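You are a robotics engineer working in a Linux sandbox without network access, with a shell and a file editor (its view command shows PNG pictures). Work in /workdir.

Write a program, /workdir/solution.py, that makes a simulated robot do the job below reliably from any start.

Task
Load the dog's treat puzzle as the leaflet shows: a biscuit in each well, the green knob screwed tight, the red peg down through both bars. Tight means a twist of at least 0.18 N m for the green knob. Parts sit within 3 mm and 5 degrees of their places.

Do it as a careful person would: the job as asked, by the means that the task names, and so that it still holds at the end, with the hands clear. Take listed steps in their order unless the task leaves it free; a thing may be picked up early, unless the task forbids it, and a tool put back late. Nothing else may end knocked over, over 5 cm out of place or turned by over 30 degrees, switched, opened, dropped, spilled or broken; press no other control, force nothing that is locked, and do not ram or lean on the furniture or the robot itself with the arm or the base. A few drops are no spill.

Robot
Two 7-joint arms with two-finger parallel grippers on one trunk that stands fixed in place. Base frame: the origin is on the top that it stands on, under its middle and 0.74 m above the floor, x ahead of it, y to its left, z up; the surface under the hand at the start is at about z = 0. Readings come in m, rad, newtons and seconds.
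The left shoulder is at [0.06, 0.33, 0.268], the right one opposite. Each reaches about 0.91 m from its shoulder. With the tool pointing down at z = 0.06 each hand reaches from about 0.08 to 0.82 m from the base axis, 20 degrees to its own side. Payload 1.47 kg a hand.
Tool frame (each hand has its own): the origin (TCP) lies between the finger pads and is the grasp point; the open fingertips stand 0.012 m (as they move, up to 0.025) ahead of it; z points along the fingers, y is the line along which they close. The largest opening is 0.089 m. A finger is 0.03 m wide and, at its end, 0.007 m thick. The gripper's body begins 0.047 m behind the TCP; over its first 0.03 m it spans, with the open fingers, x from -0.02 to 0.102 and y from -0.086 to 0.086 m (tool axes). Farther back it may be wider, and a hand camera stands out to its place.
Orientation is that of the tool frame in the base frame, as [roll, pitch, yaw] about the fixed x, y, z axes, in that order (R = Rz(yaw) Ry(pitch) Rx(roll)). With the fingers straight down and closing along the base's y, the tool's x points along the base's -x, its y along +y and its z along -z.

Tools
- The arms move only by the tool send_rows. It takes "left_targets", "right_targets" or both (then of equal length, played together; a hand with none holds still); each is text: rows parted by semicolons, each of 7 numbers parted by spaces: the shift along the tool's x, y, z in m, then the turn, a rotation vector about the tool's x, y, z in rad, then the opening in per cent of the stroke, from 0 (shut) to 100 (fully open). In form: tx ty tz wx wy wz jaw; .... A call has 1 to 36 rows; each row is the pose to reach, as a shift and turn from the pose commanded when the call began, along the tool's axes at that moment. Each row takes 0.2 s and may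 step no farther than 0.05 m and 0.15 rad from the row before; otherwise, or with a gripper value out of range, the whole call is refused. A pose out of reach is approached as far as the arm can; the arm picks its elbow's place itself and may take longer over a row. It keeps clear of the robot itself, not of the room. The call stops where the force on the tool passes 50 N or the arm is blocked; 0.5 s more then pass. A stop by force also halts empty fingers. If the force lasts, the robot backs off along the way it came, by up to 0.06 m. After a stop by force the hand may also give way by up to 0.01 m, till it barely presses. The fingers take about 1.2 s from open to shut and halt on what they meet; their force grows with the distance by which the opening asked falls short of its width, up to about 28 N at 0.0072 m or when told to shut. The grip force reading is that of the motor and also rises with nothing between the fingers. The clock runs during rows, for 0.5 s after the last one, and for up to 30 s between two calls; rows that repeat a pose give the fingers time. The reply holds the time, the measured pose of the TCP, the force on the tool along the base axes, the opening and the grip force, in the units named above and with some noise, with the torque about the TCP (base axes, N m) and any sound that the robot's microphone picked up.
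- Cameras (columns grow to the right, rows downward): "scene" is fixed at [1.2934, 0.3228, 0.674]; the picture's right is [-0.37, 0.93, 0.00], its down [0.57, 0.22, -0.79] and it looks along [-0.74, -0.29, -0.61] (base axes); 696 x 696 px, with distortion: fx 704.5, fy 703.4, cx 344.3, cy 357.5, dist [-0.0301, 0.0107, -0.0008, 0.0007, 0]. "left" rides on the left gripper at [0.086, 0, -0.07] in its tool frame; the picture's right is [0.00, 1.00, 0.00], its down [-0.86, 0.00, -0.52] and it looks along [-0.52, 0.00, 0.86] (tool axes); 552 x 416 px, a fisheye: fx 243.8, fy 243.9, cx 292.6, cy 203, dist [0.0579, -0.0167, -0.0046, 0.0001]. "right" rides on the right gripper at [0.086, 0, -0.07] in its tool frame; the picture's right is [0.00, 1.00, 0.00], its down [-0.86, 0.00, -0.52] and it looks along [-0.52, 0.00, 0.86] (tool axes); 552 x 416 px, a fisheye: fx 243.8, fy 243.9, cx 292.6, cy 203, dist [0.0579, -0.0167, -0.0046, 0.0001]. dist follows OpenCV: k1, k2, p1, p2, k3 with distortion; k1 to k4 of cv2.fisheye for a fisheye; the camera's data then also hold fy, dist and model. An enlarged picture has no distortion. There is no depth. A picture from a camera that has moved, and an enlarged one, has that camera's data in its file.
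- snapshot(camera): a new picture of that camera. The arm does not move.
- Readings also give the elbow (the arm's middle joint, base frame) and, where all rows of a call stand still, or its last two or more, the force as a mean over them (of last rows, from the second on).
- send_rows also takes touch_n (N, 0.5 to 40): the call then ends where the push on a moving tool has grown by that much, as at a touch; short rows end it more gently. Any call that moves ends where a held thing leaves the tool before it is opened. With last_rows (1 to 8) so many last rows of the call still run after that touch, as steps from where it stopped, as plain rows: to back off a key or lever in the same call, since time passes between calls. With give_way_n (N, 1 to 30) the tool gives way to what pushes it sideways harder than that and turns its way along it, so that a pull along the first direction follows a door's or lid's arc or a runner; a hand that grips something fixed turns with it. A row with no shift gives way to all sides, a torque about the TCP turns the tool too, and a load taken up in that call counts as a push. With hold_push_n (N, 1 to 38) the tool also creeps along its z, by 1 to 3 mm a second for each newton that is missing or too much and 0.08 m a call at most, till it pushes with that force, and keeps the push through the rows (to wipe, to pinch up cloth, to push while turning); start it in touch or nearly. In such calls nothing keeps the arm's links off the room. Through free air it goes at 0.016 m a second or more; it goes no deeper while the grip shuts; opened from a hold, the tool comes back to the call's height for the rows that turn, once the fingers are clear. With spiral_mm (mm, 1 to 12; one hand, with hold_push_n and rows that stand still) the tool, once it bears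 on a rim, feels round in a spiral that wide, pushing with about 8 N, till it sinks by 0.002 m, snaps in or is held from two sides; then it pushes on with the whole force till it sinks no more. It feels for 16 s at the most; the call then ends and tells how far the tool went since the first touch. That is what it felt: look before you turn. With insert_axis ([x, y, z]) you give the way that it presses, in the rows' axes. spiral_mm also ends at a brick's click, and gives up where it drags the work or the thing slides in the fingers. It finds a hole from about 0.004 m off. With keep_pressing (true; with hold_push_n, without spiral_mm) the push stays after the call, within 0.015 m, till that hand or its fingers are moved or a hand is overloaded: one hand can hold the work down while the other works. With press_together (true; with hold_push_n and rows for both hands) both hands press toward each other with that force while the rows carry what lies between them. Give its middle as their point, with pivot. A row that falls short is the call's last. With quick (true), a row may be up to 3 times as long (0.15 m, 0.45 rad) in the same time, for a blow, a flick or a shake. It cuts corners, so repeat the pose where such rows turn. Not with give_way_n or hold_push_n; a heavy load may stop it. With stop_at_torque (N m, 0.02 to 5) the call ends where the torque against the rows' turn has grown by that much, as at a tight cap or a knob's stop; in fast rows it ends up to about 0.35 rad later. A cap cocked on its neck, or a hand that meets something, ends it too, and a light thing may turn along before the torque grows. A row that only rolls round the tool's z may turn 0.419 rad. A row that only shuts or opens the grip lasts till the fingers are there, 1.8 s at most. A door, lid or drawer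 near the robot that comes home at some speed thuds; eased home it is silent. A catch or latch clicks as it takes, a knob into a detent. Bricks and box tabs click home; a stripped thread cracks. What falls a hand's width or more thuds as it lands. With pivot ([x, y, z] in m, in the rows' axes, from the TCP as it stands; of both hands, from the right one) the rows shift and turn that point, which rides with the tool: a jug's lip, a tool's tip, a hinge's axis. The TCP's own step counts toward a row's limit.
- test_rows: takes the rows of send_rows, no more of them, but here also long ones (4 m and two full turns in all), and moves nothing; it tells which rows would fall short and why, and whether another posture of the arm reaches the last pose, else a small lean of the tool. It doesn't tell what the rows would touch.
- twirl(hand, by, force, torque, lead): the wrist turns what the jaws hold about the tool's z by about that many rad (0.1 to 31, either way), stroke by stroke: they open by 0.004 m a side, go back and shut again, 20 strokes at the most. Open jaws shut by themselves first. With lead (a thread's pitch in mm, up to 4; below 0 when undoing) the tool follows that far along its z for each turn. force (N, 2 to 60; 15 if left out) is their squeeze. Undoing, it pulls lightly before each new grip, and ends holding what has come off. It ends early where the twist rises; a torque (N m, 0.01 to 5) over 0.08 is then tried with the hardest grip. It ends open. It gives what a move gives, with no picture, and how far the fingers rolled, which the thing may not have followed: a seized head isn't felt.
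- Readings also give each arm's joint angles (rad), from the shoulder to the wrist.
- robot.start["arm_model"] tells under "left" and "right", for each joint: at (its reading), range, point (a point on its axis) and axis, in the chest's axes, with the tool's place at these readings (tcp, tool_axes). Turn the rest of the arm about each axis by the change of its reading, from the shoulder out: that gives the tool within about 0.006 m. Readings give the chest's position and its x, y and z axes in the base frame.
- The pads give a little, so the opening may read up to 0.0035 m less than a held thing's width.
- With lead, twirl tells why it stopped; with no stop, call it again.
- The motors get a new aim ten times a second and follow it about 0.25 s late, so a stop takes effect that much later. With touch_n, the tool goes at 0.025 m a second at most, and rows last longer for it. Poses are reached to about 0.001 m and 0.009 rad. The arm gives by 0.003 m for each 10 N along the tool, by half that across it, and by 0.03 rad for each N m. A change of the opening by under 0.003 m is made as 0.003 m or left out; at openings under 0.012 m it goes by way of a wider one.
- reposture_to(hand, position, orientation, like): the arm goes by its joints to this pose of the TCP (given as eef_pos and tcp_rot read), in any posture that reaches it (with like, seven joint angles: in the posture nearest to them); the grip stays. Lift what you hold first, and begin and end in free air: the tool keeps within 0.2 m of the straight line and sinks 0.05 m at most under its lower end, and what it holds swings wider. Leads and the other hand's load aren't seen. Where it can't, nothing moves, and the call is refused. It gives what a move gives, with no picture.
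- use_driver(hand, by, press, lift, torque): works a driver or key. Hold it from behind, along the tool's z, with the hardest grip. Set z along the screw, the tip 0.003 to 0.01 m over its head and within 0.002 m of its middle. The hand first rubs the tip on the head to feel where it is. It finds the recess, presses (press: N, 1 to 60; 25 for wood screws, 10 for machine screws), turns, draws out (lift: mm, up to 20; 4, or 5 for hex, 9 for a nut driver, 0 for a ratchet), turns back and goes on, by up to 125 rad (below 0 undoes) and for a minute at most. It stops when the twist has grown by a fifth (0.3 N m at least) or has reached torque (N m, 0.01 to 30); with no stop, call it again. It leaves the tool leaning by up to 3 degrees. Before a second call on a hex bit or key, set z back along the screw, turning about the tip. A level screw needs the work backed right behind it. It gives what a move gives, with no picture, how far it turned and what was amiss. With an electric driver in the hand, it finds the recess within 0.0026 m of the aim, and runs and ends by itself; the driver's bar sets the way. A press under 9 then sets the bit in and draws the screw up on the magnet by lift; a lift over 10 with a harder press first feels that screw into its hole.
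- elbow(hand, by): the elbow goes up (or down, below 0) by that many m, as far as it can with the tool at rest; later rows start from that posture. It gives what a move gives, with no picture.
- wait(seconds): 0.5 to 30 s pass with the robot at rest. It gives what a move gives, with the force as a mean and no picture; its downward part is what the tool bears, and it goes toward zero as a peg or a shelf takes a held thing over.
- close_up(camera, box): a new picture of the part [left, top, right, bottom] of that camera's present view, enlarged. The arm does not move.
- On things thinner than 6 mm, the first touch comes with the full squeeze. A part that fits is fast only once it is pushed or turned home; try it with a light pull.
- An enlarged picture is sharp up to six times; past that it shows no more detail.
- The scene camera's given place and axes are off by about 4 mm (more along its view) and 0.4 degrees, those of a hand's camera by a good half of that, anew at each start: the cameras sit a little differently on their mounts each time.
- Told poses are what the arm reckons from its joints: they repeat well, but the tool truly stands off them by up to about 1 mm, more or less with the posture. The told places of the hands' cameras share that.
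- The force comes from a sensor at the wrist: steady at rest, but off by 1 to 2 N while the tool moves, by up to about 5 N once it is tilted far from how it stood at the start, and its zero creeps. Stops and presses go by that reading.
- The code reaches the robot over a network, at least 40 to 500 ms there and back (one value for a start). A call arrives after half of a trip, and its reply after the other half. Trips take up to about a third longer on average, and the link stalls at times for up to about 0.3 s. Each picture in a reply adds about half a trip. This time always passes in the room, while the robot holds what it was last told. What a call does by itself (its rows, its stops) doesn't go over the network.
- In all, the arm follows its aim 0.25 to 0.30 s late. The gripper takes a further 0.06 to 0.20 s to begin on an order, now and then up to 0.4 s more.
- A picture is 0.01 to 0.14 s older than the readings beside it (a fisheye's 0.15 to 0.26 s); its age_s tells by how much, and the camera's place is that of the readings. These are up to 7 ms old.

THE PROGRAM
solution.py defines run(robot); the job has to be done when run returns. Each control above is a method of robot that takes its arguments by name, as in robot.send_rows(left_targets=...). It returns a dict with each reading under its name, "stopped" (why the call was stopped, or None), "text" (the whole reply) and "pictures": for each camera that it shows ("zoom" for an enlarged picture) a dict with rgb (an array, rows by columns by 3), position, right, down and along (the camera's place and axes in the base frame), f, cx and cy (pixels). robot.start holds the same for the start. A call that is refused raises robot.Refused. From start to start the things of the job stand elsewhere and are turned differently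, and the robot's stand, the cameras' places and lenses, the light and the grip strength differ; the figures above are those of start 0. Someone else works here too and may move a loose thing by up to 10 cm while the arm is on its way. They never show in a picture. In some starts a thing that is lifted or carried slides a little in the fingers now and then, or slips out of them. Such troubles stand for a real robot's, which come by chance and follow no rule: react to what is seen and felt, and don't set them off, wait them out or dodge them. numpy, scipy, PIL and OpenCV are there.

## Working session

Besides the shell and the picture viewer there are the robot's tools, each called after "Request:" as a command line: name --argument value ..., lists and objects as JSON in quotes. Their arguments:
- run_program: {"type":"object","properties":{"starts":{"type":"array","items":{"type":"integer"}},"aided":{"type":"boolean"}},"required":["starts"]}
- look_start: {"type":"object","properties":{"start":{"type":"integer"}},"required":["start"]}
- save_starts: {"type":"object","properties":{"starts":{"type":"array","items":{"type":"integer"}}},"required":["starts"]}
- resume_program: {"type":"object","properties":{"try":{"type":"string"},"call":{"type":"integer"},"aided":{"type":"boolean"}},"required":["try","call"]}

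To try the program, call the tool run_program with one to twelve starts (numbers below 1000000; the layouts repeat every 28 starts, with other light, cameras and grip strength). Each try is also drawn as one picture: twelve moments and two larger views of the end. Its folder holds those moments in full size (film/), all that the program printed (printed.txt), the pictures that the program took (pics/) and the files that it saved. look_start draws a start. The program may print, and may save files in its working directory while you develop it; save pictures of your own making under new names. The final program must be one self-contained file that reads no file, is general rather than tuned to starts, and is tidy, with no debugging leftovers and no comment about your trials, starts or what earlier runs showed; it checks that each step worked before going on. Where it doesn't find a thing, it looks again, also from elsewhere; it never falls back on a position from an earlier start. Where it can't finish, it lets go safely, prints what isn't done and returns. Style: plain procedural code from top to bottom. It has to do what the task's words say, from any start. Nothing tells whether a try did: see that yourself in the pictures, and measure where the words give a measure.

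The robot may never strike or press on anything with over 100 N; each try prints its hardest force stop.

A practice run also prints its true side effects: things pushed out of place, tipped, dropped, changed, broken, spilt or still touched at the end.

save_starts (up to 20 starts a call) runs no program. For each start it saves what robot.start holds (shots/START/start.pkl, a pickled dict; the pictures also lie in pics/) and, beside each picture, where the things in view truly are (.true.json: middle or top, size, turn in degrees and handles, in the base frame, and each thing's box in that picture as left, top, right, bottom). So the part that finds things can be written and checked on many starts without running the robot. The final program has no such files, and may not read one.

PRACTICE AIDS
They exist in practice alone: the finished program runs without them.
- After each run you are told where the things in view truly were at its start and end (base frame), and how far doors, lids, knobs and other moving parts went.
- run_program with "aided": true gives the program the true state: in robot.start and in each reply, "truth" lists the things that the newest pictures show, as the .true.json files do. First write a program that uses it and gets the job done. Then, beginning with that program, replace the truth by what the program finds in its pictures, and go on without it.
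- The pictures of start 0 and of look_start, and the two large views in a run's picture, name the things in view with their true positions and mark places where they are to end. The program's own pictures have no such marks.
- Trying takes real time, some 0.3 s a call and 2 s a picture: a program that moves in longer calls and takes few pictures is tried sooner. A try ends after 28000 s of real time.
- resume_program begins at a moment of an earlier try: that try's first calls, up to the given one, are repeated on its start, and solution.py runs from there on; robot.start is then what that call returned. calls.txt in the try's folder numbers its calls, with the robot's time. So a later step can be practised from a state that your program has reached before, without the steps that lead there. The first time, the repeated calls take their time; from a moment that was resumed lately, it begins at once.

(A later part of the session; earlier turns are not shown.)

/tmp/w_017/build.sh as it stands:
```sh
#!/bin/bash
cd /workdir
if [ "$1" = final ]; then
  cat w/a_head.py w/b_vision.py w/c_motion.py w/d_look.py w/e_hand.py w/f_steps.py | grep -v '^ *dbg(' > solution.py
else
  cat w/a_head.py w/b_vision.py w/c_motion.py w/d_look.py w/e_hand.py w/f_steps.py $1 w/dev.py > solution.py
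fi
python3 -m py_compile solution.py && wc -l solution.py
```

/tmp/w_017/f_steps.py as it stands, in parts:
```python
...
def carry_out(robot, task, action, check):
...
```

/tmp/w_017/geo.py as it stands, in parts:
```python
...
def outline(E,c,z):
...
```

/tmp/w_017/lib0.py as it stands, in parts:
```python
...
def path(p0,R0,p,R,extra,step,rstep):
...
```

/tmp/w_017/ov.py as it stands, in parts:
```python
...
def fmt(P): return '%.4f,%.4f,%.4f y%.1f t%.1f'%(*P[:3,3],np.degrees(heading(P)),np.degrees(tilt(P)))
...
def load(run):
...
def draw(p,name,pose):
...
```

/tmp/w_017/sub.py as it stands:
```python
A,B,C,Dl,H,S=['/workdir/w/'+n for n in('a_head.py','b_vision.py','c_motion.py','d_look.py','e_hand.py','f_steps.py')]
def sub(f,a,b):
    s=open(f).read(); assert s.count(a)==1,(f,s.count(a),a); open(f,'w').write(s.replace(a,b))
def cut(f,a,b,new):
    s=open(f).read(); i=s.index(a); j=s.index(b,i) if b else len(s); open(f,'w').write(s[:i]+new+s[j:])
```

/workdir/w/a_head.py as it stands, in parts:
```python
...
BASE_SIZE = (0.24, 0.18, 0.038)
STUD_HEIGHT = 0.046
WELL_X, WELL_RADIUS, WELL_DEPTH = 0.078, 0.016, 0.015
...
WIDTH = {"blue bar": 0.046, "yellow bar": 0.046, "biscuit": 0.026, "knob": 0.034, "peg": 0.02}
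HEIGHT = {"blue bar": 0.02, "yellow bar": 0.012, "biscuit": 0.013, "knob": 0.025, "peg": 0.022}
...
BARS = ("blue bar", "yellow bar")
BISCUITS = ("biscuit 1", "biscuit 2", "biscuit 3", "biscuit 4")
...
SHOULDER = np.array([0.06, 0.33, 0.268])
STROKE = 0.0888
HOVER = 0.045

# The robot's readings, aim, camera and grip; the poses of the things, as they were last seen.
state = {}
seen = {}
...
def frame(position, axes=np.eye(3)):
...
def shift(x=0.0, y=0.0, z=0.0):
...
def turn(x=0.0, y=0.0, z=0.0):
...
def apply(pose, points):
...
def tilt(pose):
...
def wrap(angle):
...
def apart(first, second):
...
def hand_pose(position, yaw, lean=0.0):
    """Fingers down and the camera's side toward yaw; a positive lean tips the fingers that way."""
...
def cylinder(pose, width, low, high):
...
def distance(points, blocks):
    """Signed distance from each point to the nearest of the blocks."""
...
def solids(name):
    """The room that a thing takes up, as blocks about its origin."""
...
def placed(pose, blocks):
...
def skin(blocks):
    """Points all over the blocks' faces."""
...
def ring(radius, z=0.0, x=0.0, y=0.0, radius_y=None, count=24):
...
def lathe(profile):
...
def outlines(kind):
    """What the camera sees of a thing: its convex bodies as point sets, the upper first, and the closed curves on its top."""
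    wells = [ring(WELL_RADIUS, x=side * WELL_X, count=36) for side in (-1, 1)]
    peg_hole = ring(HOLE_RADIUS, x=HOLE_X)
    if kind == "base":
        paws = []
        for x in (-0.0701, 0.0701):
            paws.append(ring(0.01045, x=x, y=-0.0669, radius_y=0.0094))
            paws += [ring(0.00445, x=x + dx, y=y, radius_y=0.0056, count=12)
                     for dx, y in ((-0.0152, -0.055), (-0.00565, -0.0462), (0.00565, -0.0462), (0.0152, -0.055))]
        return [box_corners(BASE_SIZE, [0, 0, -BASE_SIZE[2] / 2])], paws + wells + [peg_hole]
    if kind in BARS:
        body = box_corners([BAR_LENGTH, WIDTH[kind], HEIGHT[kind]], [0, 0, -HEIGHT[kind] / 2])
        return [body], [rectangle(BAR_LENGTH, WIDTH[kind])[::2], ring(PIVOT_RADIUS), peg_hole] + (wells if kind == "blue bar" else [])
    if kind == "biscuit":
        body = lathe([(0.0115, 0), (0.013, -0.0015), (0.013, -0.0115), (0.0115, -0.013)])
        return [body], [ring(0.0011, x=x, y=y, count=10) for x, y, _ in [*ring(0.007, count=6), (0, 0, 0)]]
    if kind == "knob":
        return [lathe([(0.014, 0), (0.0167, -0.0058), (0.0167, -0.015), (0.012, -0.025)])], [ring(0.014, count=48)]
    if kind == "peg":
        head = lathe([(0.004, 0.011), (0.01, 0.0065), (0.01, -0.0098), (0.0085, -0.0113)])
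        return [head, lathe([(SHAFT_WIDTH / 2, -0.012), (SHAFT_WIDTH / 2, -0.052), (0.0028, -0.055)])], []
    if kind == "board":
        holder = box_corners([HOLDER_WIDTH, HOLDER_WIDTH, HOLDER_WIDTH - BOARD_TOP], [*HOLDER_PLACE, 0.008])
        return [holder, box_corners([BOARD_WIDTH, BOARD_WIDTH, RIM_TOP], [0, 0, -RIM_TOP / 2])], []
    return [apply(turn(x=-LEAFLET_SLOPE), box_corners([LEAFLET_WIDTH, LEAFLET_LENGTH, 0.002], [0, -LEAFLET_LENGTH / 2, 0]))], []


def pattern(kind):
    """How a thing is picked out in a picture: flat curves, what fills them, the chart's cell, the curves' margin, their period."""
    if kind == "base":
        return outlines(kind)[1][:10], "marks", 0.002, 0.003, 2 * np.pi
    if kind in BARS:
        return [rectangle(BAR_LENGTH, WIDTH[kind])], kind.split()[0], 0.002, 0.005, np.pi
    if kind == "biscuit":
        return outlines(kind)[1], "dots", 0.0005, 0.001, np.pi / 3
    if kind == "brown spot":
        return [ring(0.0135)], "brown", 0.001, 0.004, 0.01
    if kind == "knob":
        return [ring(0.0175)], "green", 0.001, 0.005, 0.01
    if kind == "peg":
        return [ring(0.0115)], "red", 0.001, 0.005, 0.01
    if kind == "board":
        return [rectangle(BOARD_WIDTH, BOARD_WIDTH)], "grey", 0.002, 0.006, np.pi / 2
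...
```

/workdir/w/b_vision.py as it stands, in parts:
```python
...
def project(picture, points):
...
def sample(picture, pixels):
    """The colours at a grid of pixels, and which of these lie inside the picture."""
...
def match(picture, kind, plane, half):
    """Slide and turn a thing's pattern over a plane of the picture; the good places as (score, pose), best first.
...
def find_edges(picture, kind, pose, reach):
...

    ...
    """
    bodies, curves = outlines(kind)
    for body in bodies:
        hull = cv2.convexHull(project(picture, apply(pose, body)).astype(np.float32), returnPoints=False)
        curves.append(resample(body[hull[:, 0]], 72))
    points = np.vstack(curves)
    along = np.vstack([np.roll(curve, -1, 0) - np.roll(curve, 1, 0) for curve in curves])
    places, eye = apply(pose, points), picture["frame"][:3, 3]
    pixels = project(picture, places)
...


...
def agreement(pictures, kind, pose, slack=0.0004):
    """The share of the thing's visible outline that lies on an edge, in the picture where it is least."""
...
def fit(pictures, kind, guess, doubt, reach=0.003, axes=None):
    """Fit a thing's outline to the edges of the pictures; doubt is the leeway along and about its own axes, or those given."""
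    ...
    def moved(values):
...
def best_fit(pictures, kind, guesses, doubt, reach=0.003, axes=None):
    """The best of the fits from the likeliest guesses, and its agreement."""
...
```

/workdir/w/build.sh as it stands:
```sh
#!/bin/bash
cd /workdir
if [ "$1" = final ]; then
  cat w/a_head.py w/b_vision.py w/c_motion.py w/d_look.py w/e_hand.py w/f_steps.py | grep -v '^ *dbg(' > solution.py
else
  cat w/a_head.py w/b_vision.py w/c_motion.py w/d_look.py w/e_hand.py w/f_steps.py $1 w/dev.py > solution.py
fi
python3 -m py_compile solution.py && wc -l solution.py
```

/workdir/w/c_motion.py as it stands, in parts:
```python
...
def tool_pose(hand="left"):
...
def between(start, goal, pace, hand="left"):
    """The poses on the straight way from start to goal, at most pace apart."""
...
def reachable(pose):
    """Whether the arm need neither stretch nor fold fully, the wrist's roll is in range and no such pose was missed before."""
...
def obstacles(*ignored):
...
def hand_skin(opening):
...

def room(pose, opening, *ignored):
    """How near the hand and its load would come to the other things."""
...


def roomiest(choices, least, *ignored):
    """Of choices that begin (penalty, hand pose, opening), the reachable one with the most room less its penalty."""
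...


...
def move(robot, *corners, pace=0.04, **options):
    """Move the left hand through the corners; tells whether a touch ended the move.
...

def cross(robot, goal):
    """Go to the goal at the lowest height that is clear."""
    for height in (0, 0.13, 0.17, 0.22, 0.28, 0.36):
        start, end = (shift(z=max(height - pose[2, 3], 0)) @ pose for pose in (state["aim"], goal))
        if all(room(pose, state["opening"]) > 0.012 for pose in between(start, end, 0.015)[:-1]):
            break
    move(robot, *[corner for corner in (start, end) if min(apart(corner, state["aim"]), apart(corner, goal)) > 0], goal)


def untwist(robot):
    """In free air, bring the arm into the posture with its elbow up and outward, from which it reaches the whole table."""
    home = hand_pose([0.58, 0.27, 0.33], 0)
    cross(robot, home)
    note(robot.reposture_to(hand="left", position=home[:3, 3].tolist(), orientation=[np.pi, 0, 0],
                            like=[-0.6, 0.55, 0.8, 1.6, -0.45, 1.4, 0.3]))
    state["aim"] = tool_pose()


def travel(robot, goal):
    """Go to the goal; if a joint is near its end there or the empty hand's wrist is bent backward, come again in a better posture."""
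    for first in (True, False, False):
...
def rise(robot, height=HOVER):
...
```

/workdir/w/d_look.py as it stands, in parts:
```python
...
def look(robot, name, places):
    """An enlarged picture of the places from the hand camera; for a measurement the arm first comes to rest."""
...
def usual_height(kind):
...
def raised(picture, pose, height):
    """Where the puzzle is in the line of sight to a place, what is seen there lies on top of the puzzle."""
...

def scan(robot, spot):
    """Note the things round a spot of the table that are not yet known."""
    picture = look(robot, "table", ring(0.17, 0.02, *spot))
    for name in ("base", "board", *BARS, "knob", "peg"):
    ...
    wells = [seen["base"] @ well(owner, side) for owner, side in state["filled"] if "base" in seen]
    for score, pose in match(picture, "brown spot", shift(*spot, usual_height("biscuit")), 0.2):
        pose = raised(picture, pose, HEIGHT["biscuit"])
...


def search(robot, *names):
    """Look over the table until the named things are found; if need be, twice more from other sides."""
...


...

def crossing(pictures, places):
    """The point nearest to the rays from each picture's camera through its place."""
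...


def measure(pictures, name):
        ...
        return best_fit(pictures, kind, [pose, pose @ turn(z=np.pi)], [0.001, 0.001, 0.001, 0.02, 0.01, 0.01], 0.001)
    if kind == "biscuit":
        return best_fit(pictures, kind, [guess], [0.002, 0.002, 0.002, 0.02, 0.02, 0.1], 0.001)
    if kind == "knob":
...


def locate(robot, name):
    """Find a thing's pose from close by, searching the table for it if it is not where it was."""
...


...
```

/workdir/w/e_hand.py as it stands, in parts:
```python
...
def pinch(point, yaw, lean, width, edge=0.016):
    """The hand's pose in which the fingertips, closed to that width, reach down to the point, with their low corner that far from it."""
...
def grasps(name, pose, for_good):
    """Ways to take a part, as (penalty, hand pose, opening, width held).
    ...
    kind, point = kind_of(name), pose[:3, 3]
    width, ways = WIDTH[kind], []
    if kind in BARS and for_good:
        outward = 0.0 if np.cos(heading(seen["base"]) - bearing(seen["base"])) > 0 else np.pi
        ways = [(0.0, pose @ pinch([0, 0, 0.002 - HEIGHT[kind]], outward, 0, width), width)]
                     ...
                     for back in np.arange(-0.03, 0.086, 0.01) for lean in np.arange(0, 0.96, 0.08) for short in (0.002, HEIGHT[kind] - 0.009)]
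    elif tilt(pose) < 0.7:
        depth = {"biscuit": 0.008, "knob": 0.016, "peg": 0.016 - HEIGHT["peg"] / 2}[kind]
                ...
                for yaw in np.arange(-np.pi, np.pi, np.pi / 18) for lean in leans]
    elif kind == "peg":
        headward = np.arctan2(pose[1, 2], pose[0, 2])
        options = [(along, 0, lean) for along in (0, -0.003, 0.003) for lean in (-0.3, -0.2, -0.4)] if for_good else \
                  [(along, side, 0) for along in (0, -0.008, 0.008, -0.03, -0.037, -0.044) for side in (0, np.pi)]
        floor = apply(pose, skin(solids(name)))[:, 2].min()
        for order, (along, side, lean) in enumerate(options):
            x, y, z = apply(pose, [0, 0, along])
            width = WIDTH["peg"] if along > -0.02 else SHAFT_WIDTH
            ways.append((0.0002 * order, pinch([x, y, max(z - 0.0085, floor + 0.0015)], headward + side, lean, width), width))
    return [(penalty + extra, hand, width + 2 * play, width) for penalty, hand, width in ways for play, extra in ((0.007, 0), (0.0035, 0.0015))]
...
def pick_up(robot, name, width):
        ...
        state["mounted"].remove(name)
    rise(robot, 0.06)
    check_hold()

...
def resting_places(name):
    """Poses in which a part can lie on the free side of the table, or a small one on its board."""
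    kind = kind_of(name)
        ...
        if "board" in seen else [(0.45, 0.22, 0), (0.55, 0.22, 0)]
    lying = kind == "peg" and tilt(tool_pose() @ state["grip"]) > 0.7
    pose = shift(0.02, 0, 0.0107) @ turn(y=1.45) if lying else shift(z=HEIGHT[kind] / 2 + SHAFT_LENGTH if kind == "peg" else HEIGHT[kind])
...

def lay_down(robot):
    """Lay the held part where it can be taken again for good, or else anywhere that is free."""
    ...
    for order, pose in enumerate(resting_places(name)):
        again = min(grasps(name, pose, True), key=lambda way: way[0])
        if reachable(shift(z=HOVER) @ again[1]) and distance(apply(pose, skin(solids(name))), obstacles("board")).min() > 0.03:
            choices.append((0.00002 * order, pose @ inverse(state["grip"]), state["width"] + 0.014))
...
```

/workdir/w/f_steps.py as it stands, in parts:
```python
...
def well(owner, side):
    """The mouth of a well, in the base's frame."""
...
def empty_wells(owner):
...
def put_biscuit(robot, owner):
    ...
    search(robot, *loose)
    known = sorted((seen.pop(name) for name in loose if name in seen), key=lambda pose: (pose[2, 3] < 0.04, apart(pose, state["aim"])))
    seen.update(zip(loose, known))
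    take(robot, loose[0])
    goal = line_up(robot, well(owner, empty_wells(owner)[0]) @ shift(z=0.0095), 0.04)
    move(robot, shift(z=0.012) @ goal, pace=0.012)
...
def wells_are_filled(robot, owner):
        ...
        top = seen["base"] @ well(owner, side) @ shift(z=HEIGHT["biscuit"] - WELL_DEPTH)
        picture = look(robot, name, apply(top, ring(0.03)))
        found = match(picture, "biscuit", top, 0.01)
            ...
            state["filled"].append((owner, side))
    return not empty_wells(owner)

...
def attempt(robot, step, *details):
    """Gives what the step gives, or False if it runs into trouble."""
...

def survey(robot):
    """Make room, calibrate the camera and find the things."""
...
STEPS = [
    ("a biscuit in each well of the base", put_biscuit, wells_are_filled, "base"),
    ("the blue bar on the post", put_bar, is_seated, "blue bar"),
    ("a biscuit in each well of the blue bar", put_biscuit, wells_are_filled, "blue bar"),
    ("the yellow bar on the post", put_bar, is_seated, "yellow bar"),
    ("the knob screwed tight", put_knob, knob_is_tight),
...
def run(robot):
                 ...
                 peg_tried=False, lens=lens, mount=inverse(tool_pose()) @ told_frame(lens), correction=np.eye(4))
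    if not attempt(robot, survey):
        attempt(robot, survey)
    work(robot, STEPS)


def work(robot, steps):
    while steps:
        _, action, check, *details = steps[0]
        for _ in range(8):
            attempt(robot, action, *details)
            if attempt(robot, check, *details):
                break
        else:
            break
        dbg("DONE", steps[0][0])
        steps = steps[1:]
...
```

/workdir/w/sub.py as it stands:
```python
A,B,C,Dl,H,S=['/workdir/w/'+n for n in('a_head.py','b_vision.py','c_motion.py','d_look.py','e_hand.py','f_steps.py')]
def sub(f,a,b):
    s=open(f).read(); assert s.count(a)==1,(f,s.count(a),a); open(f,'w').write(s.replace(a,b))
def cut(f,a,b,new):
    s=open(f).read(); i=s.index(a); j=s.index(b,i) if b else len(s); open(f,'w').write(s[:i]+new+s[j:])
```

View /workdir/w/m.png

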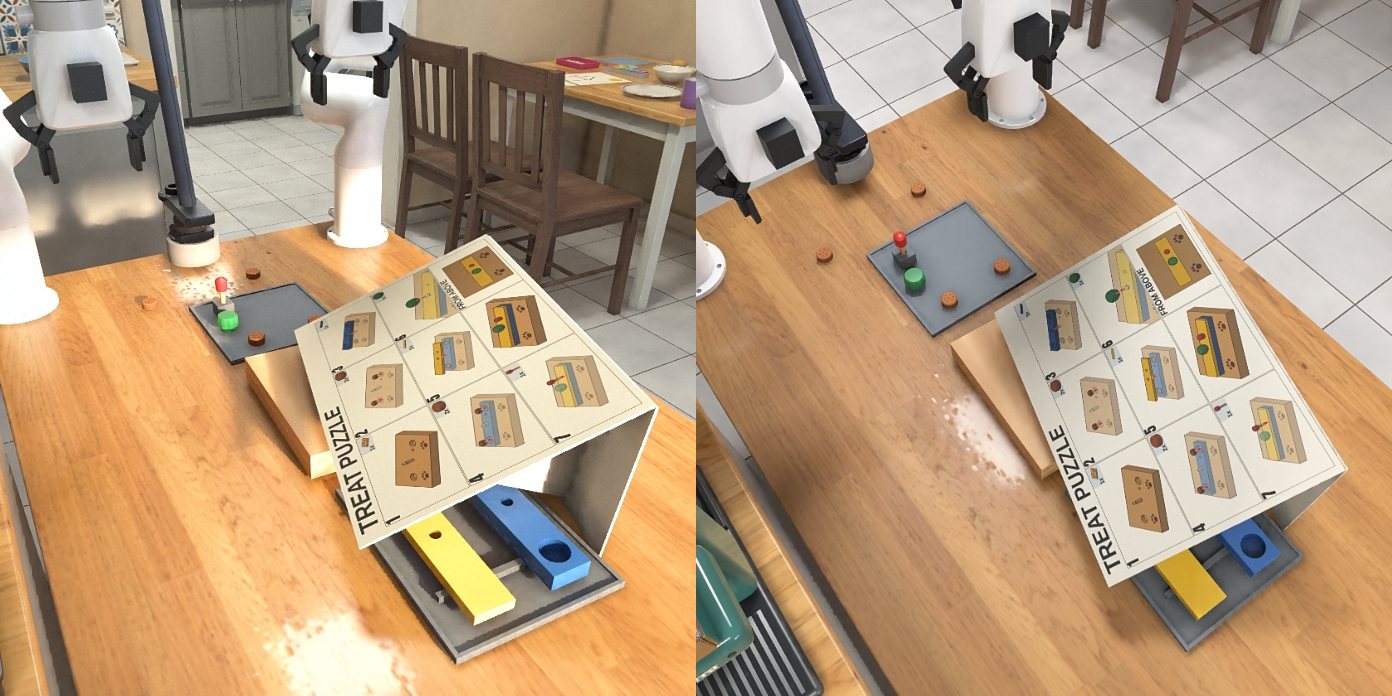

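```bash
cd /workdir; cat > /tmp/k.py <<'E'
import sys,re,glob; sys.argv=['x']; exec(open('/workdir/w/ov.py').read().split("if __name__")[0])
out=[]
for d in sorted(glob.glob('/workdir/runs/019*')):
    run=d.split('/')[-1]; D=load(run)
    for l in open(d+'/log.txt'):
        m=re.match(r'\[(\d+)\] well (.*)',l)
        if m:
            n=int(m[1]); p=[q for k,_,q in D['pics'] if k==n][0]; st,sn,_=pickle.loads(D['snap'][n-1])
            k=len(st['filled']); owner='base' if k<2 else 'blue bar'; side=(-1,1)[k%2]
            top=sn['base']@shift(side*WELL_X,0,(0.02 if k>1 else 0)-0.002)
            def col(r,z=0):
                c=sample(p,project(p,apply(top,ring(r,z)))[None])[0][0]; L=np.log(c+8); return np.median(L[:,0]-L[:,1]),np.median(L[:,1]-L[:,2]),np.median(L[:,0])
            sc=match(p,'brown spot',top,0.01)
            print(run[9:],owner,'F' if len(m[2])>3 else 'E',np.round(col(0.004),2),np.round(col(0.021,0.002),2),[round(s,2) for s,_ in sc])
            if run=='019_start0' and len(out)<6: out.append(cv2.resize(p['rgb'],(260,260)))
cv2.imwrite('/workdir/w/m.png',np.hstack(out)[...,::-1])
E
python3 /tmp/k.py
```

```text
0 base E [0.33 0.35 4.37] [0.24 0.34 5.18] []
0 base E [0.33 0.37 4.37] [0.27 0.37 5.19] []
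0 base E [0.33 0.36 4.41] [0.27 0.36 5.07] []
0 base E [0.33 0.37 4.42] [0.27 0.37 5.24] []
0 base F [0.48 0.43 4.83] [0.23 0.33 5.25] [np.float64(0.82)]
0 base F [0.47 0.44 4.85] [0.24 0.33 5.2 ] [np.float64(0.9)]
17 base F [0.44 0.42 4.82] [0.19 0.25 5.32] [np.float64(0.76)]
17 base F [0.45 0.44 4.86] [0.21 0.31 5.28] [np.float64(0.84)]
17 blue bar F [0.42 0.44 4.83] [-0.36 -0.4   4.28] [np.float64(0.8)]
17 blue bar F [0.45 0.46 4.86] [-0.41 -0.45  4.1 ] [np.float64(0.87)]
31 base F [0.51 0.57 5.17] [0.25 0.36 5.54] [np.float64(0.92)]
31 base F [0.54 0.55 4.94] [0.29 0.42 5.31] [np.float64(1.01)]
31 blue bar F [0.52 0.54 5.15] [-0.23 -0.24  4.88] [np.float64(1.22)]
31 blue bar F [0.53 0.56 5.07] [-0.27 -0.29  4.56] [np.float64(1.28)]
42 base F [0.5  0.49 4.88] [0.25 0.34 5.25] [np.float64(0.9)]
42 base F [0.49 0.48 4.86] [0.28 0.4  5.14] [np.float64(0.86)]
42 blue bar F [0.48 0.5  5.08] [-0.23 -0.29  4.86] [np.float64(1.01)]
42 blue bar F [0.49 0.5  4.85] [-0.28 -0.33  4.51] [np.float64(1.1)]
49 base F [0.51 0.55 5.12] [0.25 0.36 5.53] [np.float64(0.91)]
49 base F [0.51 0.54 5.09] [0.27 0.38 5.49] [np.float64(0.96)]
49 blue bar F [0.5  0.52 5.05] [-0.24 -0.27  4.81] [np.float64(1.15)]
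49 blue bar F [0.52 0.53 5.09] [-0.32 -0.33  4.44] [np.float64(1.22)]
5 base F [0.48 0.52 5.1 ] [0.22 0.31 5.43] [np.float64(0.82)]
5 base F [0.49 0.48 5.03] [0.25 0.37 5.36] [np.float64(0.96)]
5 blue bar F [0.47 0.49 5.16] [-0.28 -0.31  4.81] [np.float64(1.0)]
5 blue bar F [0.49 0.51 5.1 ] [-0.32 -0.33  4.62] [np.float64(1.07)]
8 base F [0.43 0.49 4.92] [0.18 0.29 5.36] [np.float64(0.74)]
8 base F [0.44 0.45 4.81] [0.2  0.33 5.25] [np.float64(0.82)]
8 blue bar F [0.42 0.47 4.99] [-0.31 -0.33  4.71] [np.float64(0.78)]
8 blue bar F [0.45 0.46 4.93] [-0.32 -0.34  4.63] [np.float64(0.85)]
```

View /workdir/w/m.png

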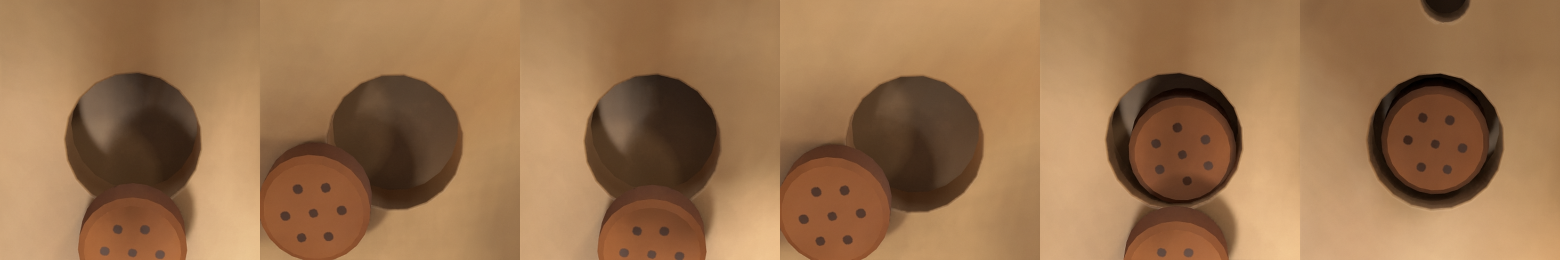

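```bash
cd /workdir/w; cat > /tmp/e.py <<'E'
import sys; sys.path.insert(0,'/workdir/w')
from sub import *
cut(A,'''    if kind == "biscuit":
        body = lathe''','''    if kind == "peg":
        head''','''    if kind in ("biscuit", "plain biscuit"):
        body = lathe([(0.0115, 0), (0.013, -0.0015), (0.013, -0.0115), (0.0115, -0.013)])
        dots = [ring(0.0011, x=x, y=y, count=10) for x, y, _ in [*ring(0.007, count=6), (0, 0, 0)]]
        return [body], dots if kind == "biscuit" else []
    if kind == "sunk biscuit":
        return [], [ring(0.013, -0.0015, count=48)]
    if kind == "knob":
        grip = lathe([(0.014, 0), (0.0167, -0.0042), (0.0167, -0.0172), (0.012, -0.0212)])
        collar = lathe([(0.012, -0.0212), (0.012, -0.025)])
        return [grip, collar], [ring(0.014, count=48), ring(0.012, -0.025, count=36), ring(0.004, -0.025)]
''')
sub(A,'and the closed curves on its top."""','and the closed curves on its top or bottom."""')
sub(A,'if kind == "brown spot":','if kind == "plain biscuit":')
sub(A,'''STROKE = 0.0888
''','''STROKE = 0.0888
LEAST_LEAN, MOST_LEAN = -0.6, 1.0
''')
sub(B,'''    bodies, curves = outlines(kind)
    for body''','''    bodies, curves = outlines(kind)
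    eye = picture["frame"][:3, 3]
    facing = pose[:3, 2] @ (eye - pose[:3, 3]) / apart(picture["frame"], pose)
    curves = [curve for curve in curves if (facing if curve[0, 2] > -0.01 else -facing) > 0.3 or not bodies]
    for body''')
sub(B,'places, eye = apply(pose, points), picture["frame"][:3, 3]','places = apply(pose, points)')
open(B,'a').write('''def tumbled_fit(pictures, kind, middle, height):
    """The best fit of a round part that may lie any way up near that middle, and its agreement."""
    for reach in (0.005, 0.002):
        guesses = [frame(middle) @ turn(z=yaw) @ turn(y=tip) @ shift(z=height / 2) for tip in np.linspace(0, np.pi, 7)
                   for yaw in np.linspace(0, 2 * np.pi, 1 + int(18 * np.sin(tip)), endpoint=False)]
        pose, share = best_fit(pictures, kind, guesses, [0.003, 0.003, 0.003, 0.2, 0.2, 0], reach)
        middle = apply(pose, [0, 0, -height / 2])
    return pose, share


''')
# motion
cut(C,'def room(pose','def roomiest','''def body(opening, loaded=True):
    """Points all over the hand and its load, in the tool's frame."""
    load = [skin(placed(state["grip"], solids(state["held"])))] if loaded and state["held"] else []
    return np.vstack([hand_skin(round(opening, 3)), *load])


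def room(pose, opening, *ignored):
    """How near the hand and its load would come to the other things."""
    return distance(apply(pose, body(opening, state["held"] not in ignored)), obstacles(*ignored)).min()


''')
cut(C,'def cross(robot','def untwist','''def cross(robot, goal):
    """Go to the goal, no higher than the things on the way demand. The post is given a wide berth, as the base may be moved."""
    points, blocks = body(state["opening"]), obstacles()
    if "base" in seen:
        blocks.append(cylinder(seen["base"], 0.16, 0, STUD_HEIGHT - 0.008))

    def free(pose):
        return distance(apply(pose, points), blocks).min()

    poses = [state["aim"], *between(state["aim"], goal, 0.013)]
    lifts, first, last = [], free(poses[0]), free(goal)
    for done, pose in enumerate(poses):
        wanted = min(0.016, first + 0.003 * done, last + 0.003 * (len(poses) - 1 - done)) - 0.001
        lifts.append(next((lift for lift in np.arange(0, 0.3, 0.01) if free(shift(z=lift) @ pose) > wanted), 0.0))
    lifts = maximum_filter(lifts, 9)
    corners = [shift(z=lift) @ pose for lift, pose in zip(lifts, poses)]
    move(robot, *corners[0 if lifts[0] else 3:-1:3], *corners[-1:] * bool(lifts[-1]), goal)


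''')
# scan
cut(Dl,'def scan(robot, spot):','    picture = look','''def scan(robot, spot, thorough):
    """Note the things round a spot of the table that are not yet known; if thorough, also biscuits that do not show their dots."""
''')
cut(Dl,'    for score, pose in match(picture, "brown spot"','def search','''    for score, pose in match(picture, "plain biscuit", shift(*spot, usual_height("biscuit")), 0.2):
        pose = raised(picture, pose, HEIGHT["biscuit"])
        taken = wells + [seen[name] for name in BISCUITS if name in seen]
        free = [name for name in BISCUITS[len(state["filled"]):] if name not in seen and name != state["held"]]
        if (thorough or score > 0.45) and score < 1.7 and free and all(np.linalg.norm((pose - other)[:2, 3]) > 0.018 for other in taken):
            detail = look(robot, "table", apply(pose, ring(0.035)))
            dots = match(detail, "biscuit", pose, 0.01)
            dbg("scan", free[0], score, pose, [d[0] for d in dots])
            if dots and dots[0][0] > 0.4:
                seen[free[0]] = dots[0][1]
            elif thorough:
                pose, share = tumbled_fit([detail], "plain biscuit", pose[:3, 3], HEIGHT["biscuit"])
                dbg("plain", pose, share); FITS.append((len(DEV), "table", pose))
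                if share > 0.65:
                    seen[free[0]] = pose


''')
sub(Dl,'scan(robot, spot)\n    return all','scan(robot, spot, thorough=yaw != 0)\n    return all')
cut(Dl,'def crossing(','def locate','''def sighting(pictures, kind, last):
    """Roughly where a thing is, from where the lines of sight to its pattern in the pictures cross; None if one lacks it."""
    found = [match(picture, kind, frame(last[:3, 3]), 0.035 if "biscuit" in kind else 0.06) for picture in pictures]
    dbg("measure", kind, [["%.2f" % f[0] for f in places[:3]] for places in found])
    if not all(found):
        return None
    places = [min((pose for score, pose in each if score > 0.7 * each[0][0]), key=lambda pose: apart(pose, last)) for each in found]
    rays = [place[:3, 3] - picture["frame"][:3, 3] for picture, place in zip(pictures, places)]
    across = [np.eye(3) - np.outer(ray, ray) / (ray @ ray) for ray in rays]
    return frame(np.linalg.solve(sum(across), sum(plane @ place[:3, 3] for plane, place in zip(across, places))), places[0][:3, :3])


def measure_biscuit(pictures, last):
    """A biscuit's pose and fit: by its dots if it lies flat on its back, else by its outline."""
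    height, doubt = HEIGHT["biscuit"], [0.002, 0.002, 0.002, 0.02, 0.02, 0.1]
    guess = sighting(pictures, "biscuit", last)
    pose, share = (last, 0.0) if guess is None else best_fit(pictures, "biscuit", [guess], doubt, 0.001)
    guess = sighting(pictures, "plain biscuit", last) if share < 0.6 else None
    if guess is None:
        return pose, share
    pose, share = tumbled_fit(pictures, "plain biscuit", guess[:3, 3] - [0, 0, height / 2], height)
    down, up = sorted((pose, pose @ shift(z=-height) @ turn(x=np.pi)), key=lambda way: way[2, 2] + 0.2 * way[:3, 2] @ last[:3, 2])
    dotted = best_fit(pictures, "biscuit", [up @ turn(z=yaw) for yaw in np.arange(0, np.pi / 3, 0.13)], doubt, 0.001)
    return dotted if dotted[1] > 0.8 * share else (down, share)


def measure(pictures, name):
    """A thing's pose from two pictures of it, and how well it fits them."""
    last = seen[name]
    if name in BISCUITS:
        return measure_biscuit(pictures, last)
    guess = sighting(pictures, name, last)
    if guess is None:
        return last, 0.0
    if name == "base":
        guess[2, 3] = BASE_SIZE[2]
        return best_fit(pictures, name, [guess], [0.005, 0.005, 0, 0, 0, 0.05], 0.004)
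    if name in BARS:
        pose = fit(pictures, name, guess @ shift(z=HEIGHT[name] / 3), [0.01, 0.01, 0.01, 0, 0.1, 0.1], 0.008)
        pose, _ = best_fit(pictures, name, [pose @ turn(x=roll) for roll in (0, -0.2, 0.2)], [0.003, 0.003, 0.003, 0.02, 0.02, 0.02])
        return best_fit(pictures, name, [pose, pose @ turn(z=np.pi)], [0.001, 0.001, 0.001, 0.02, 0.01, 0.01], 0.001)
    if name == "knob":
        upright = best_fit(pictures, name, [guess @ shift(z=0.01)], [0.003, 0.003, 0.005, 0.01, 0.01, 0], 0.004)
        tumbled = tumbled_fit(pictures, name, guess[:3, 3], HEIGHT[name])
        dbg("knob", *upright, *tumbled)
        return upright if upright[1] > tumbled[1] - 0.08 else tumbled
    guesses = [guess @ turn(z=yaw) @ turn(y=1.45) for yaw in np.arange(0, 2 * np.pi, 0.1)]
    fits = [best_fit(pictures, name, guesses, [0.003, 0.003, 0.003, 0.1, 0.1, 0], 0.004)]
    if guess[2, 3] > 0.035:
        fits.append(best_fit(pictures, name, [guess], [0.003, 0.003, 0.003, 0.005, 0.005, 0]))
    return max(fits, key=lambda found: found[1])


''')
# grasps
cut(H,'    elif tilt(pose) < 0.7:','    elif kind == "peg":','''    elif for_good and pose[2, 2] > np.cos(0.7 if kind == "peg" else 0.15):
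        low = point - [0, 0, {"biscuit": 0.008, "knob": 0.016, "peg": 0.016 - HEIGHT["peg"] / 2}[kind]]
        ways = [(0.0002 * abs(yaw) + 0.015 * abs(lean), pinch(low, yaw, lean, width), width)
                for yaw in np.arange(-np.pi, np.pi, np.pi / 18) for lean in (0, 0.2, -0.2)]
    elif not for_good and (kind != "peg" or tilt(pose) < 0.7):
        x, y, z = point if kind == "peg" else apply(pose, [0, 0, -HEIGHT[kind] / 2])
        for yaw in np.arange(-np.pi, np.pi, np.pi / 18) if tilt(pose) < 0.15 else (topward, topward + np.pi):
            for lean in np.arange(LEAST_LEAN, MOST_LEAN + 0.01, 0.2):
                toward = np.arctan2(pose[:2, 2] @ [np.cos(yaw), np.sin(yaw)], pose[2, 2])
                left = min(max(LEAST_LEAN - upright, upright - MOST_LEAN, 0) for upright in lean + toward + 2 * np.pi * np.arange(-1, 2))
                edge = np.clip((z - floor - 0.005) / (abs(np.sin(lean)) + 1e-6), 0.007, 0.016)
                low = max(z - 0.003 - edge * abs(np.sin(lean)), floor + 0.002)
                ways += [(0.0002 * abs(wrap(yaw)) + 0.002 * (abs(lean) + abs(lean + toward) * (left == 0)) + 0.01 * left + short,
                          pinch([x, y, low + short], yaw, lean, width, edge), width) for short in (0, 0.003, 0.006)]
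''')
sub(H,'''    elif kind == "peg":
        headward = np.arctan2(pose[1, 2], pose[0, 2])
''','''    elif kind == "peg":
''')
sub(H,'''        floor = apply(pose, skin(solids(name)))[:, 2].min()
''','')
sub(H,'headward + side','topward + side')
sub(H,'''    width, ways = WIDTH[kind], []
''','''    width, ways = WIDTH[kind], []
    topward, floor = np.arctan2(pose[1, 2], pose[0, 2]), apply(pose, np.vstack(outlines(kind)[0]))[:, 2].min()
''')
cut(H,'    lying = kind == "peg"','def lay_down','''    x, _, z = state["grip"][:3, 2]
    lean = np.clip(np.arctan2(x, -z), LEAST_LEAN, MOST_LEAN)
    if kind == "peg" and tilt(tool_pose() @ state["grip"]) > 0.7:
        lean = np.arctan2(x, -z) - np.sign(x) * 1.45
    pose = hand_pose([0, 0, 0], 0, lean) @ state["grip"]
    points = apply(pose, np.vstack(outlines(kind)[0]))
    pose = shift(*-points.mean(0)[:2], -points[:, 2].min()) @ pose
    return [frame(middle) @ turn(z=yaw) @ pose for middle in middles for yaw in (0, -np.pi / 2, np.pi / 2, np.pi)]


''')
sub(H,'''    """Poses in which a part can lie on the free side of the table, or a small one on its board."""''',
'''    """Poses in which the held part can lie: a bar on the free side of the table, a small one on its board, turned upright if it can be."""''')
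sub(H,'''        again = min(grasps(name, pose, True), key=lambda way: way[0])
        if reachable(shift(z=HOVER) @ again[1]) and distance''','''        again = name not in BARS or reachable(shift(z=HOVER) @ grasps(name, pose, True)[0][1])
        if again and distance''')
# wells
cut(S,'''        picture = look(robot, name, apply(top''','''    return not empty_wells''','''        picture = look(robot, owner, apply(top, ring(0.03)))
        for score, pose in match(picture, "plain biscuit", top, 0.008)[:1]:
            seen[name], share = best_fit([picture], "sunk biscuit", [pose], [0.002, 0.002, 0, 0, 0, 0], 0.002)
            dbg("well", score, share, apart(seen[name], top))
            if share > 0.6 and apart(seen[name], top) < 0.0045:
                del seen[name]
                state["filled"].append((owner, side))
''')
sub(S,'''key=lambda pose: (pose[2, 3] < 0.04, apart''','''key=lambda pose: (pose[2, 3] < 0.03, apart''')
sub(S,'''well(owner, empty_wells(owner)[0]) @ shift(z=0.0095), 0.04)''','''well(owner, empty_wells(owner)[0]) @ shift(z=0.0095), 0.058 if owner == "base" else 0.038)''')
sub(S,'''            rise(robot, 0.06)
''','''            rise(robot, np.clip(0.11 - state["aim"][2, 3], 0.005, 0.06) if state["held"] in BISCUITS else 0.06)
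''')
cut(S,'''    if not attempt(robot, survey):''','''        dbg("DONE"''','''    work(robot, STEPS)


def work(robot, steps):
    ready = "base" in seen or attempt(robot, survey) or attempt(robot, survey)
    while ready and steps:
        _, action, check, *details = steps[0]
        if not any(attempt(robot, carry_out, action, check, *details) for _ in range(8)):
            break
''')
sub(S,'''def survey(robot):''','''def carry_out(robot, action, check, *details):
    """Try a step once and, whatever came of it, look whether it is done."""
    for step in (action, check):
        if "base" not in seen:
            locate(robot, "base")
        done = attempt(robot, step, *details)
    return done


def survey(robot):''')
E
python3 /tmp/e.py; ./build.sh; cat > /tmp/k.py <<'E'
import sys,re,glob; sys.argv=['x']; exec(open('/workdir/w/ov.py').read().split("if __name__")[0])
def dbg(*a):
    if a[0]=='knob': print('   ',[fmt(x) if hasattr(x,'shape') and x.shape else round(float(x),2) for x in a[1:]])
W=[]
for d in sorted(glob.glob('/workdir/runs/019*')):
    run=d.split('/')[-1]; D=load(run)
    for l in open(d+'/log.txt'):
        m=re.match(r'\[(\d+)\] well (.*)',l)
        if m and len(m[2])>3:
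            n=int(m[1]); p=[q for k,_,q in D['pics'] if k==n][0]; st,sn,_=pickle.loads(D['snap'][n-1])
            k=len(st['filled']); side=(-1,1)[k%2]; top=sn['base']@shift(side*WELL_X,0,(0.02 if k>1 else 0)-0.002); p['cover']=p['cover'][:13]
            for sc,pose in match(p,'plain biscuit',top,0.008)[:1]:
                P,sh=best_fit([p],'sunk biscuit',[pose],[.002,.002,0,0,0,0],0.002); W.append((round(float(sh),2),round(float(apart(P,top))*1000,1)))
        m=re.match(r'\[(\d+)\] locate knob',l)
        if m:
            n=int(m[1]); P=[q for k,nm,q in D['pics'] if k<=n and nm=='knob'][-2:]; st,sn,_=pickle.loads(D['snap'][n-1]); seen.update(sn)
            t=time.time(); measure(P,'knob'); print(run,l.strip(),'%.1fs'%(time.time()-t))
print(W)
for run,lo,hi,c in (('021_start16',52,66,(0.742,0.213)),('021_start11',57,70,(.65,.218)),('021_start18',55,68,(.668,.221))):
    D=load(run); P=[p for n,name,p in D['pics'] if 'knob' in name and lo<n<hi][:4]
    for p in P: p['cover']=p['screens']=p['cover'][:13]
    seen['knob']=shift(*c,0.025); print(run); measure(P[:2],'knob'); measure(P[2:],'knob')
E
python3 /tmp/k.py
```

```text
1360 solution.py
    ['0.3090,-0.0447,0.0318 y-0.3 t0.9', 0.63, '0.3090,-0.0447,0.0318 y0.0 t1.1', 0.66]
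019_start17 [274] locate knob 0.3090,-0.0447,0.0318 y-0.3 t0.6 0.6504 9.8s
    ['0.5690,0.0200,0.0957 y-0.3 t1.1', 0.75, '0.5690,0.0201,0.0955 y0.0 t1.6', 0.69]
019_start17 [303] locate knob 0.5690,0.0200,0.0957 y-0.3 t1.5 0.7333 9.5s
    ['0.3089,-0.0440,0.0316 y-0.3 t1.1', 0.73, '0.3089,-0.0440,0.0316 y0.0 t1.0', 0.74]
019_start31 [337] locate knob 0.3090,-0.0440,0.0317 y-0.3 t0.5 0.7674 9.1s
    ['0.5693,0.0199,0.0951 y-0.3 t1.5', 0.68, '0.5693,0.0199,0.0951 y-0.0 t1.6', 0.68]
019_start31 [366] locate knob 0.5694,0.0199,0.0954 y-0.3 t1.2 0.7378 9.0s
    ['0.3458,-0.0396,0.0314 y-0.3 t0.6', 0.59, '0.3543,-0.0433,0.0256 y-22.4 t58.6', 0.49]
019_start42 [330] locate knob 0.3460,-0.0398,0.0322 y-0.3 t0.8 0.6146 8.8s
    ['0.5705,0.0203,0.0952 y-0.3 t0.2', 0.48, '0.5788,0.0204,0.0894 y0.0 t55.5', 0.54]
019_start42 [356] locate knob 0.5705,0.0203,0.0953 y-0.3 t0.3 0.5400 8.5s
    ['0.3458,-0.0408,0.0315 y-0.3 t0.2', 0.71, '0.3540,-0.0378,0.0263 y22.2 t55.9', 0.53]
019_start49 [376] locate knob 0.3460,-0.0409,0.0320 y-0.3 t0.5 0.6436 8.0s
    ['0.5843,-0.0060,0.0948 y-0.3 t0.5', 0.63, '0.5843,-0.0060,0.0948 y0.0 t0.6', 0.62]
019_start49 [405] locate knob 0.5841,-0.0058,0.0960 y-0.3 t1.7 0.5333 8.3s
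    ['0.3600,-0.0309,0.0314 y-0.3 t0.3', 0.71, '0.3681,-0.0347,0.0258 y-22.5 t57.5', 0.54]
019_start5 [255] locate knob 0.3600,-0.0309,0.0317 y-0.3 t0.6 0.7234 8.4s
    ['0.5763,0.0037,0.0950 y-0.3 t0.9', 0.72, '0.5763,0.0037,0.0950 y-0.0 t1.0', 0.71]
019_start5 [281] locate knob 0.5763,0.0037,0.0952 y-0.3 t0.8 0.7833 8.8s
    ['0.3457,-0.0402,0.0314 y-0.3 t0.4', 0.75, '0.3519,-0.0464,0.0255 y-44.9 t55.7', 0.47]
019_start8 [259] locate knob 0.3458,-0.0402,0.0316 y-0.3 t0.2 0.7543 8.7s
    ['0.5723,0.0023,0.0954 y-0.3 t1.5', 0.76, '0.5723,0.0023,0.0954 y-0.0 t1.5', 0.76]
019_start8 [286] locate knob 0.5723,0.0023,0.0956 y-0.3 t1.3 0.7667 9.1s
[(0.44, 3.3), (0.98, 0.4), (0.94, 0.9), (1.0, 0.7), (0.88, 3.2), (1.0, 0.6), (0.98, 0.5), (0.85, 2.5), (1.0, 0.8), (1.0, 0.8), (0.96, 1.1), (0.98, 2.2), (0.92, 1.9), (0.98, 0.7), (0.98, 1.1), (1.0, 1.7), (0.96, 2.1), (1.0, 0.7), (0.98, 1.3), (0.75, 3.5), (1.0, 0.4), (0.98, 1.1), (1.0, 1.1), (0.69, 2.7), (1.0, 1.4), (0.98, 1.3)]
021_start16
    ['0.7434,0.2120,0.0292 y-0.3 t6.8', 0.35, '0.7525,0.2046,0.0175 y143.6 t89.1', 0.81]
    ['0.7429,0.2112,0.0280 y-0.3 t1.6', 0.3, '0.7526,0.2046,0.0176 y143.9 t90.0', 0.81]
021_start11
    ['0.6490,0.2178,0.0215 y-0.2 t6.4', 0.52, '0.6499,0.2174,-0.0001 y180.0 t1.4', 0.61]
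    ['0.6502,0.2162,0.0222 y-0.2 t11.3', 0.58, '0.6501,0.2184,0.0006 y-180.0 t0.7', 0.67]
021_start18
    ['0.6654,0.2213,0.0221 y-0.3 t9.9', 0.47, '0.6678,0.2218,0.0005 y180.0 t1.1', 0.58]
    ['0.6677,0.2195,0.0220 y-0.3 t10.3', 0.55, '0.6674,0.2209,0.0000 y180.0 t1.3', 0.71]
```

```bash
cd /workdir/w; cat > /tmp/k.py <<'E'
import sys,re,glob; sys.argv=['x']; exec(open('/workdir/w/ov.py').read().split("if __name__")[0])
def dbg(*a):
    if a[0]=='knob': print('   ',[(fmt(x)[-12:],[round(float(agreement(P,'knob',x,s)),2) for s in (.0004,.0007,.001)]) for x in a[1::2]])
W=[]
for d in sorted(glob.glob('/workdir/runs/019*')):
    run=d.split('/')[-1]; D=load(run)
    for l in open(d+'/log.txt'):
        m=re.match(r'\[(\d+)\] well (.*)',l)
        if m and len(m[2])>3:
            n=int(m[1]); p=[q for k,_,q in D['pics'] if k==n][0]; st,sn,_=pickle.loads(D['snap'][n-1])
            k=len(st['filled']); side=(-1,1)[k%2]; top=sn['base']@shift(side*WELL_X,0,(0.02 if k>1 else 0)-0.002); p['cover']=p['cover'][:13]
            for sc,pose in match(p,'plain biscuit',top,0.008)[:1]:
                Q,sh=best_fit([p],'sunk biscuit',[pose@frame(o) for o in [(0,0,0),*ring(0.0012,count=6)]],[.002,.002,0,0,0,0],0.001); W.append((round(float(sh),2),round(float(apart(Q,top))*1000,1)))
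        m=re.match(r'\[(\d+)\] locate knob',l)
        if m and run[-2:] in('42','49','17'):
            n=int(m[1]); P=[q for k,nm,q in D['pics'] if k<=n and nm=='knob'][-2:]; st,sn,_=pickle.loads(D['snap'][n-1]); seen.update(sn)
            pose,_=measure(P,'knob')
            if run[-2:]=='42': globals().setdefault('O',[]).extend(draw(p,'knob',pose) for p in P)
print(W)
for run,lo,hi,c in (('021_start16',52,66,(0.742,0.213)),('021_start11',57,70,(.65,.218)),('021_start18',55,68,(.668,.221))):
    D=load(run); PP=[p for n,name,p in D['pics'] if 'knob' in name and lo<n<hi][:4]
    for p in PP: p['cover']=p['screens']=p['cover'][:13]
    seen['knob']=shift(*c,0.025); print(run)
    for P in (PP[:2],PP[2:]):
        pose,_=measure(P,'knob')
    if run[-2:]!='11': O.extend(draw(p,'knob',pose) for p in P)
O=[cv2.resize(o[o.shape[0]//2-130:o.shape[0]//2+130,146:406],(390,390)) for o in O]
cv2.imwrite('/workdir/w/m.png',np.vstack([np.hstack(O[:4]),np.hstack(O[4:])])[...,::-1])
E
python3 /tmp/k.py
```

```text
    [('8 y-0.3 t0.9', [0.63, 0.84, 0.88]), ('18 y0.0 t1.1', [0.66, 0.82, 0.89])]
    [('7 y-0.3 t1.1', [0.75, 0.86, 0.95]), ('55 y0.0 t1.6', [0.69, 0.86, 0.93])]
    [('4 y-0.3 t0.6', [0.59, 0.75, 0.87]), ('y-22.4 t58.6', [0.49, 0.58, 0.7])]
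    [('2 y-0.3 t0.2', [0.48, 0.77, 0.93]), ('4 y0.0 t55.5', [0.54, 0.6, 0.73])]
    [('5 y-0.3 t0.2', [0.71, 0.8, 0.85]), (' y22.2 t55.9', [0.53, 0.56, 0.63])]
    [('8 y-0.3 t0.5', [0.63, 0.83, 0.94]), ('48 y0.0 t0.6', [0.62, 0.81, 0.93])]
[(0.62, 2.1), (0.98, 0.4), (0.94, 0.9), (0.98, 0.7), (0.88, 3.2), (1.0, 0.6), (0.98, 0.5), (0.85, 2.5), (1.0, 0.8), (1.0, 0.8), (0.96, 1.1), (0.98, 2.2), (0.92, 1.9), (0.98, 0.7), (0.98, 1.1), (1.0, 1.7), (0.96, 2.1), (1.0, 0.7), (0.98, 1.3), (0.77, 3.5), (1.0, 0.4), (0.98, 1.1), (1.0, 1.1), (0.67, 2.6), (1.0, 1.4), (0.98, 1.3)]
021_start16
    [('2 y-0.3 t6.8', [0.35, 0.47, 0.52]), ('y143.6 t89.1', [0.81, 0.92, 0.95])]
    [('0 y-0.3 t1.6', [0.3, 0.39, 0.46]), ('y143.9 t90.0', [0.81, 0.88, 0.87])]
021_start11
    [('5 y-0.2 t6.4', [0.52, 0.67, 0.81]), (' y180.0 t1.4', [0.61, 0.77, 0.87])]
    [(' y-0.2 t11.3', [0.58, 0.76, 0.84]), ('y-180.0 t0.7', [0.67, 0.83, 0.86])]
021_start18
    [('1 y-0.3 t9.9', [0.47, 0.74, 0.81]), (' y180.0 t1.1', [0.58, 0.82, 0.86])]
    [(' y-0.3 t10.3', [0.55, 0.67, 0.71]), (' y180.0 t1.3', [0.71, 0.72, 0.8])]
```

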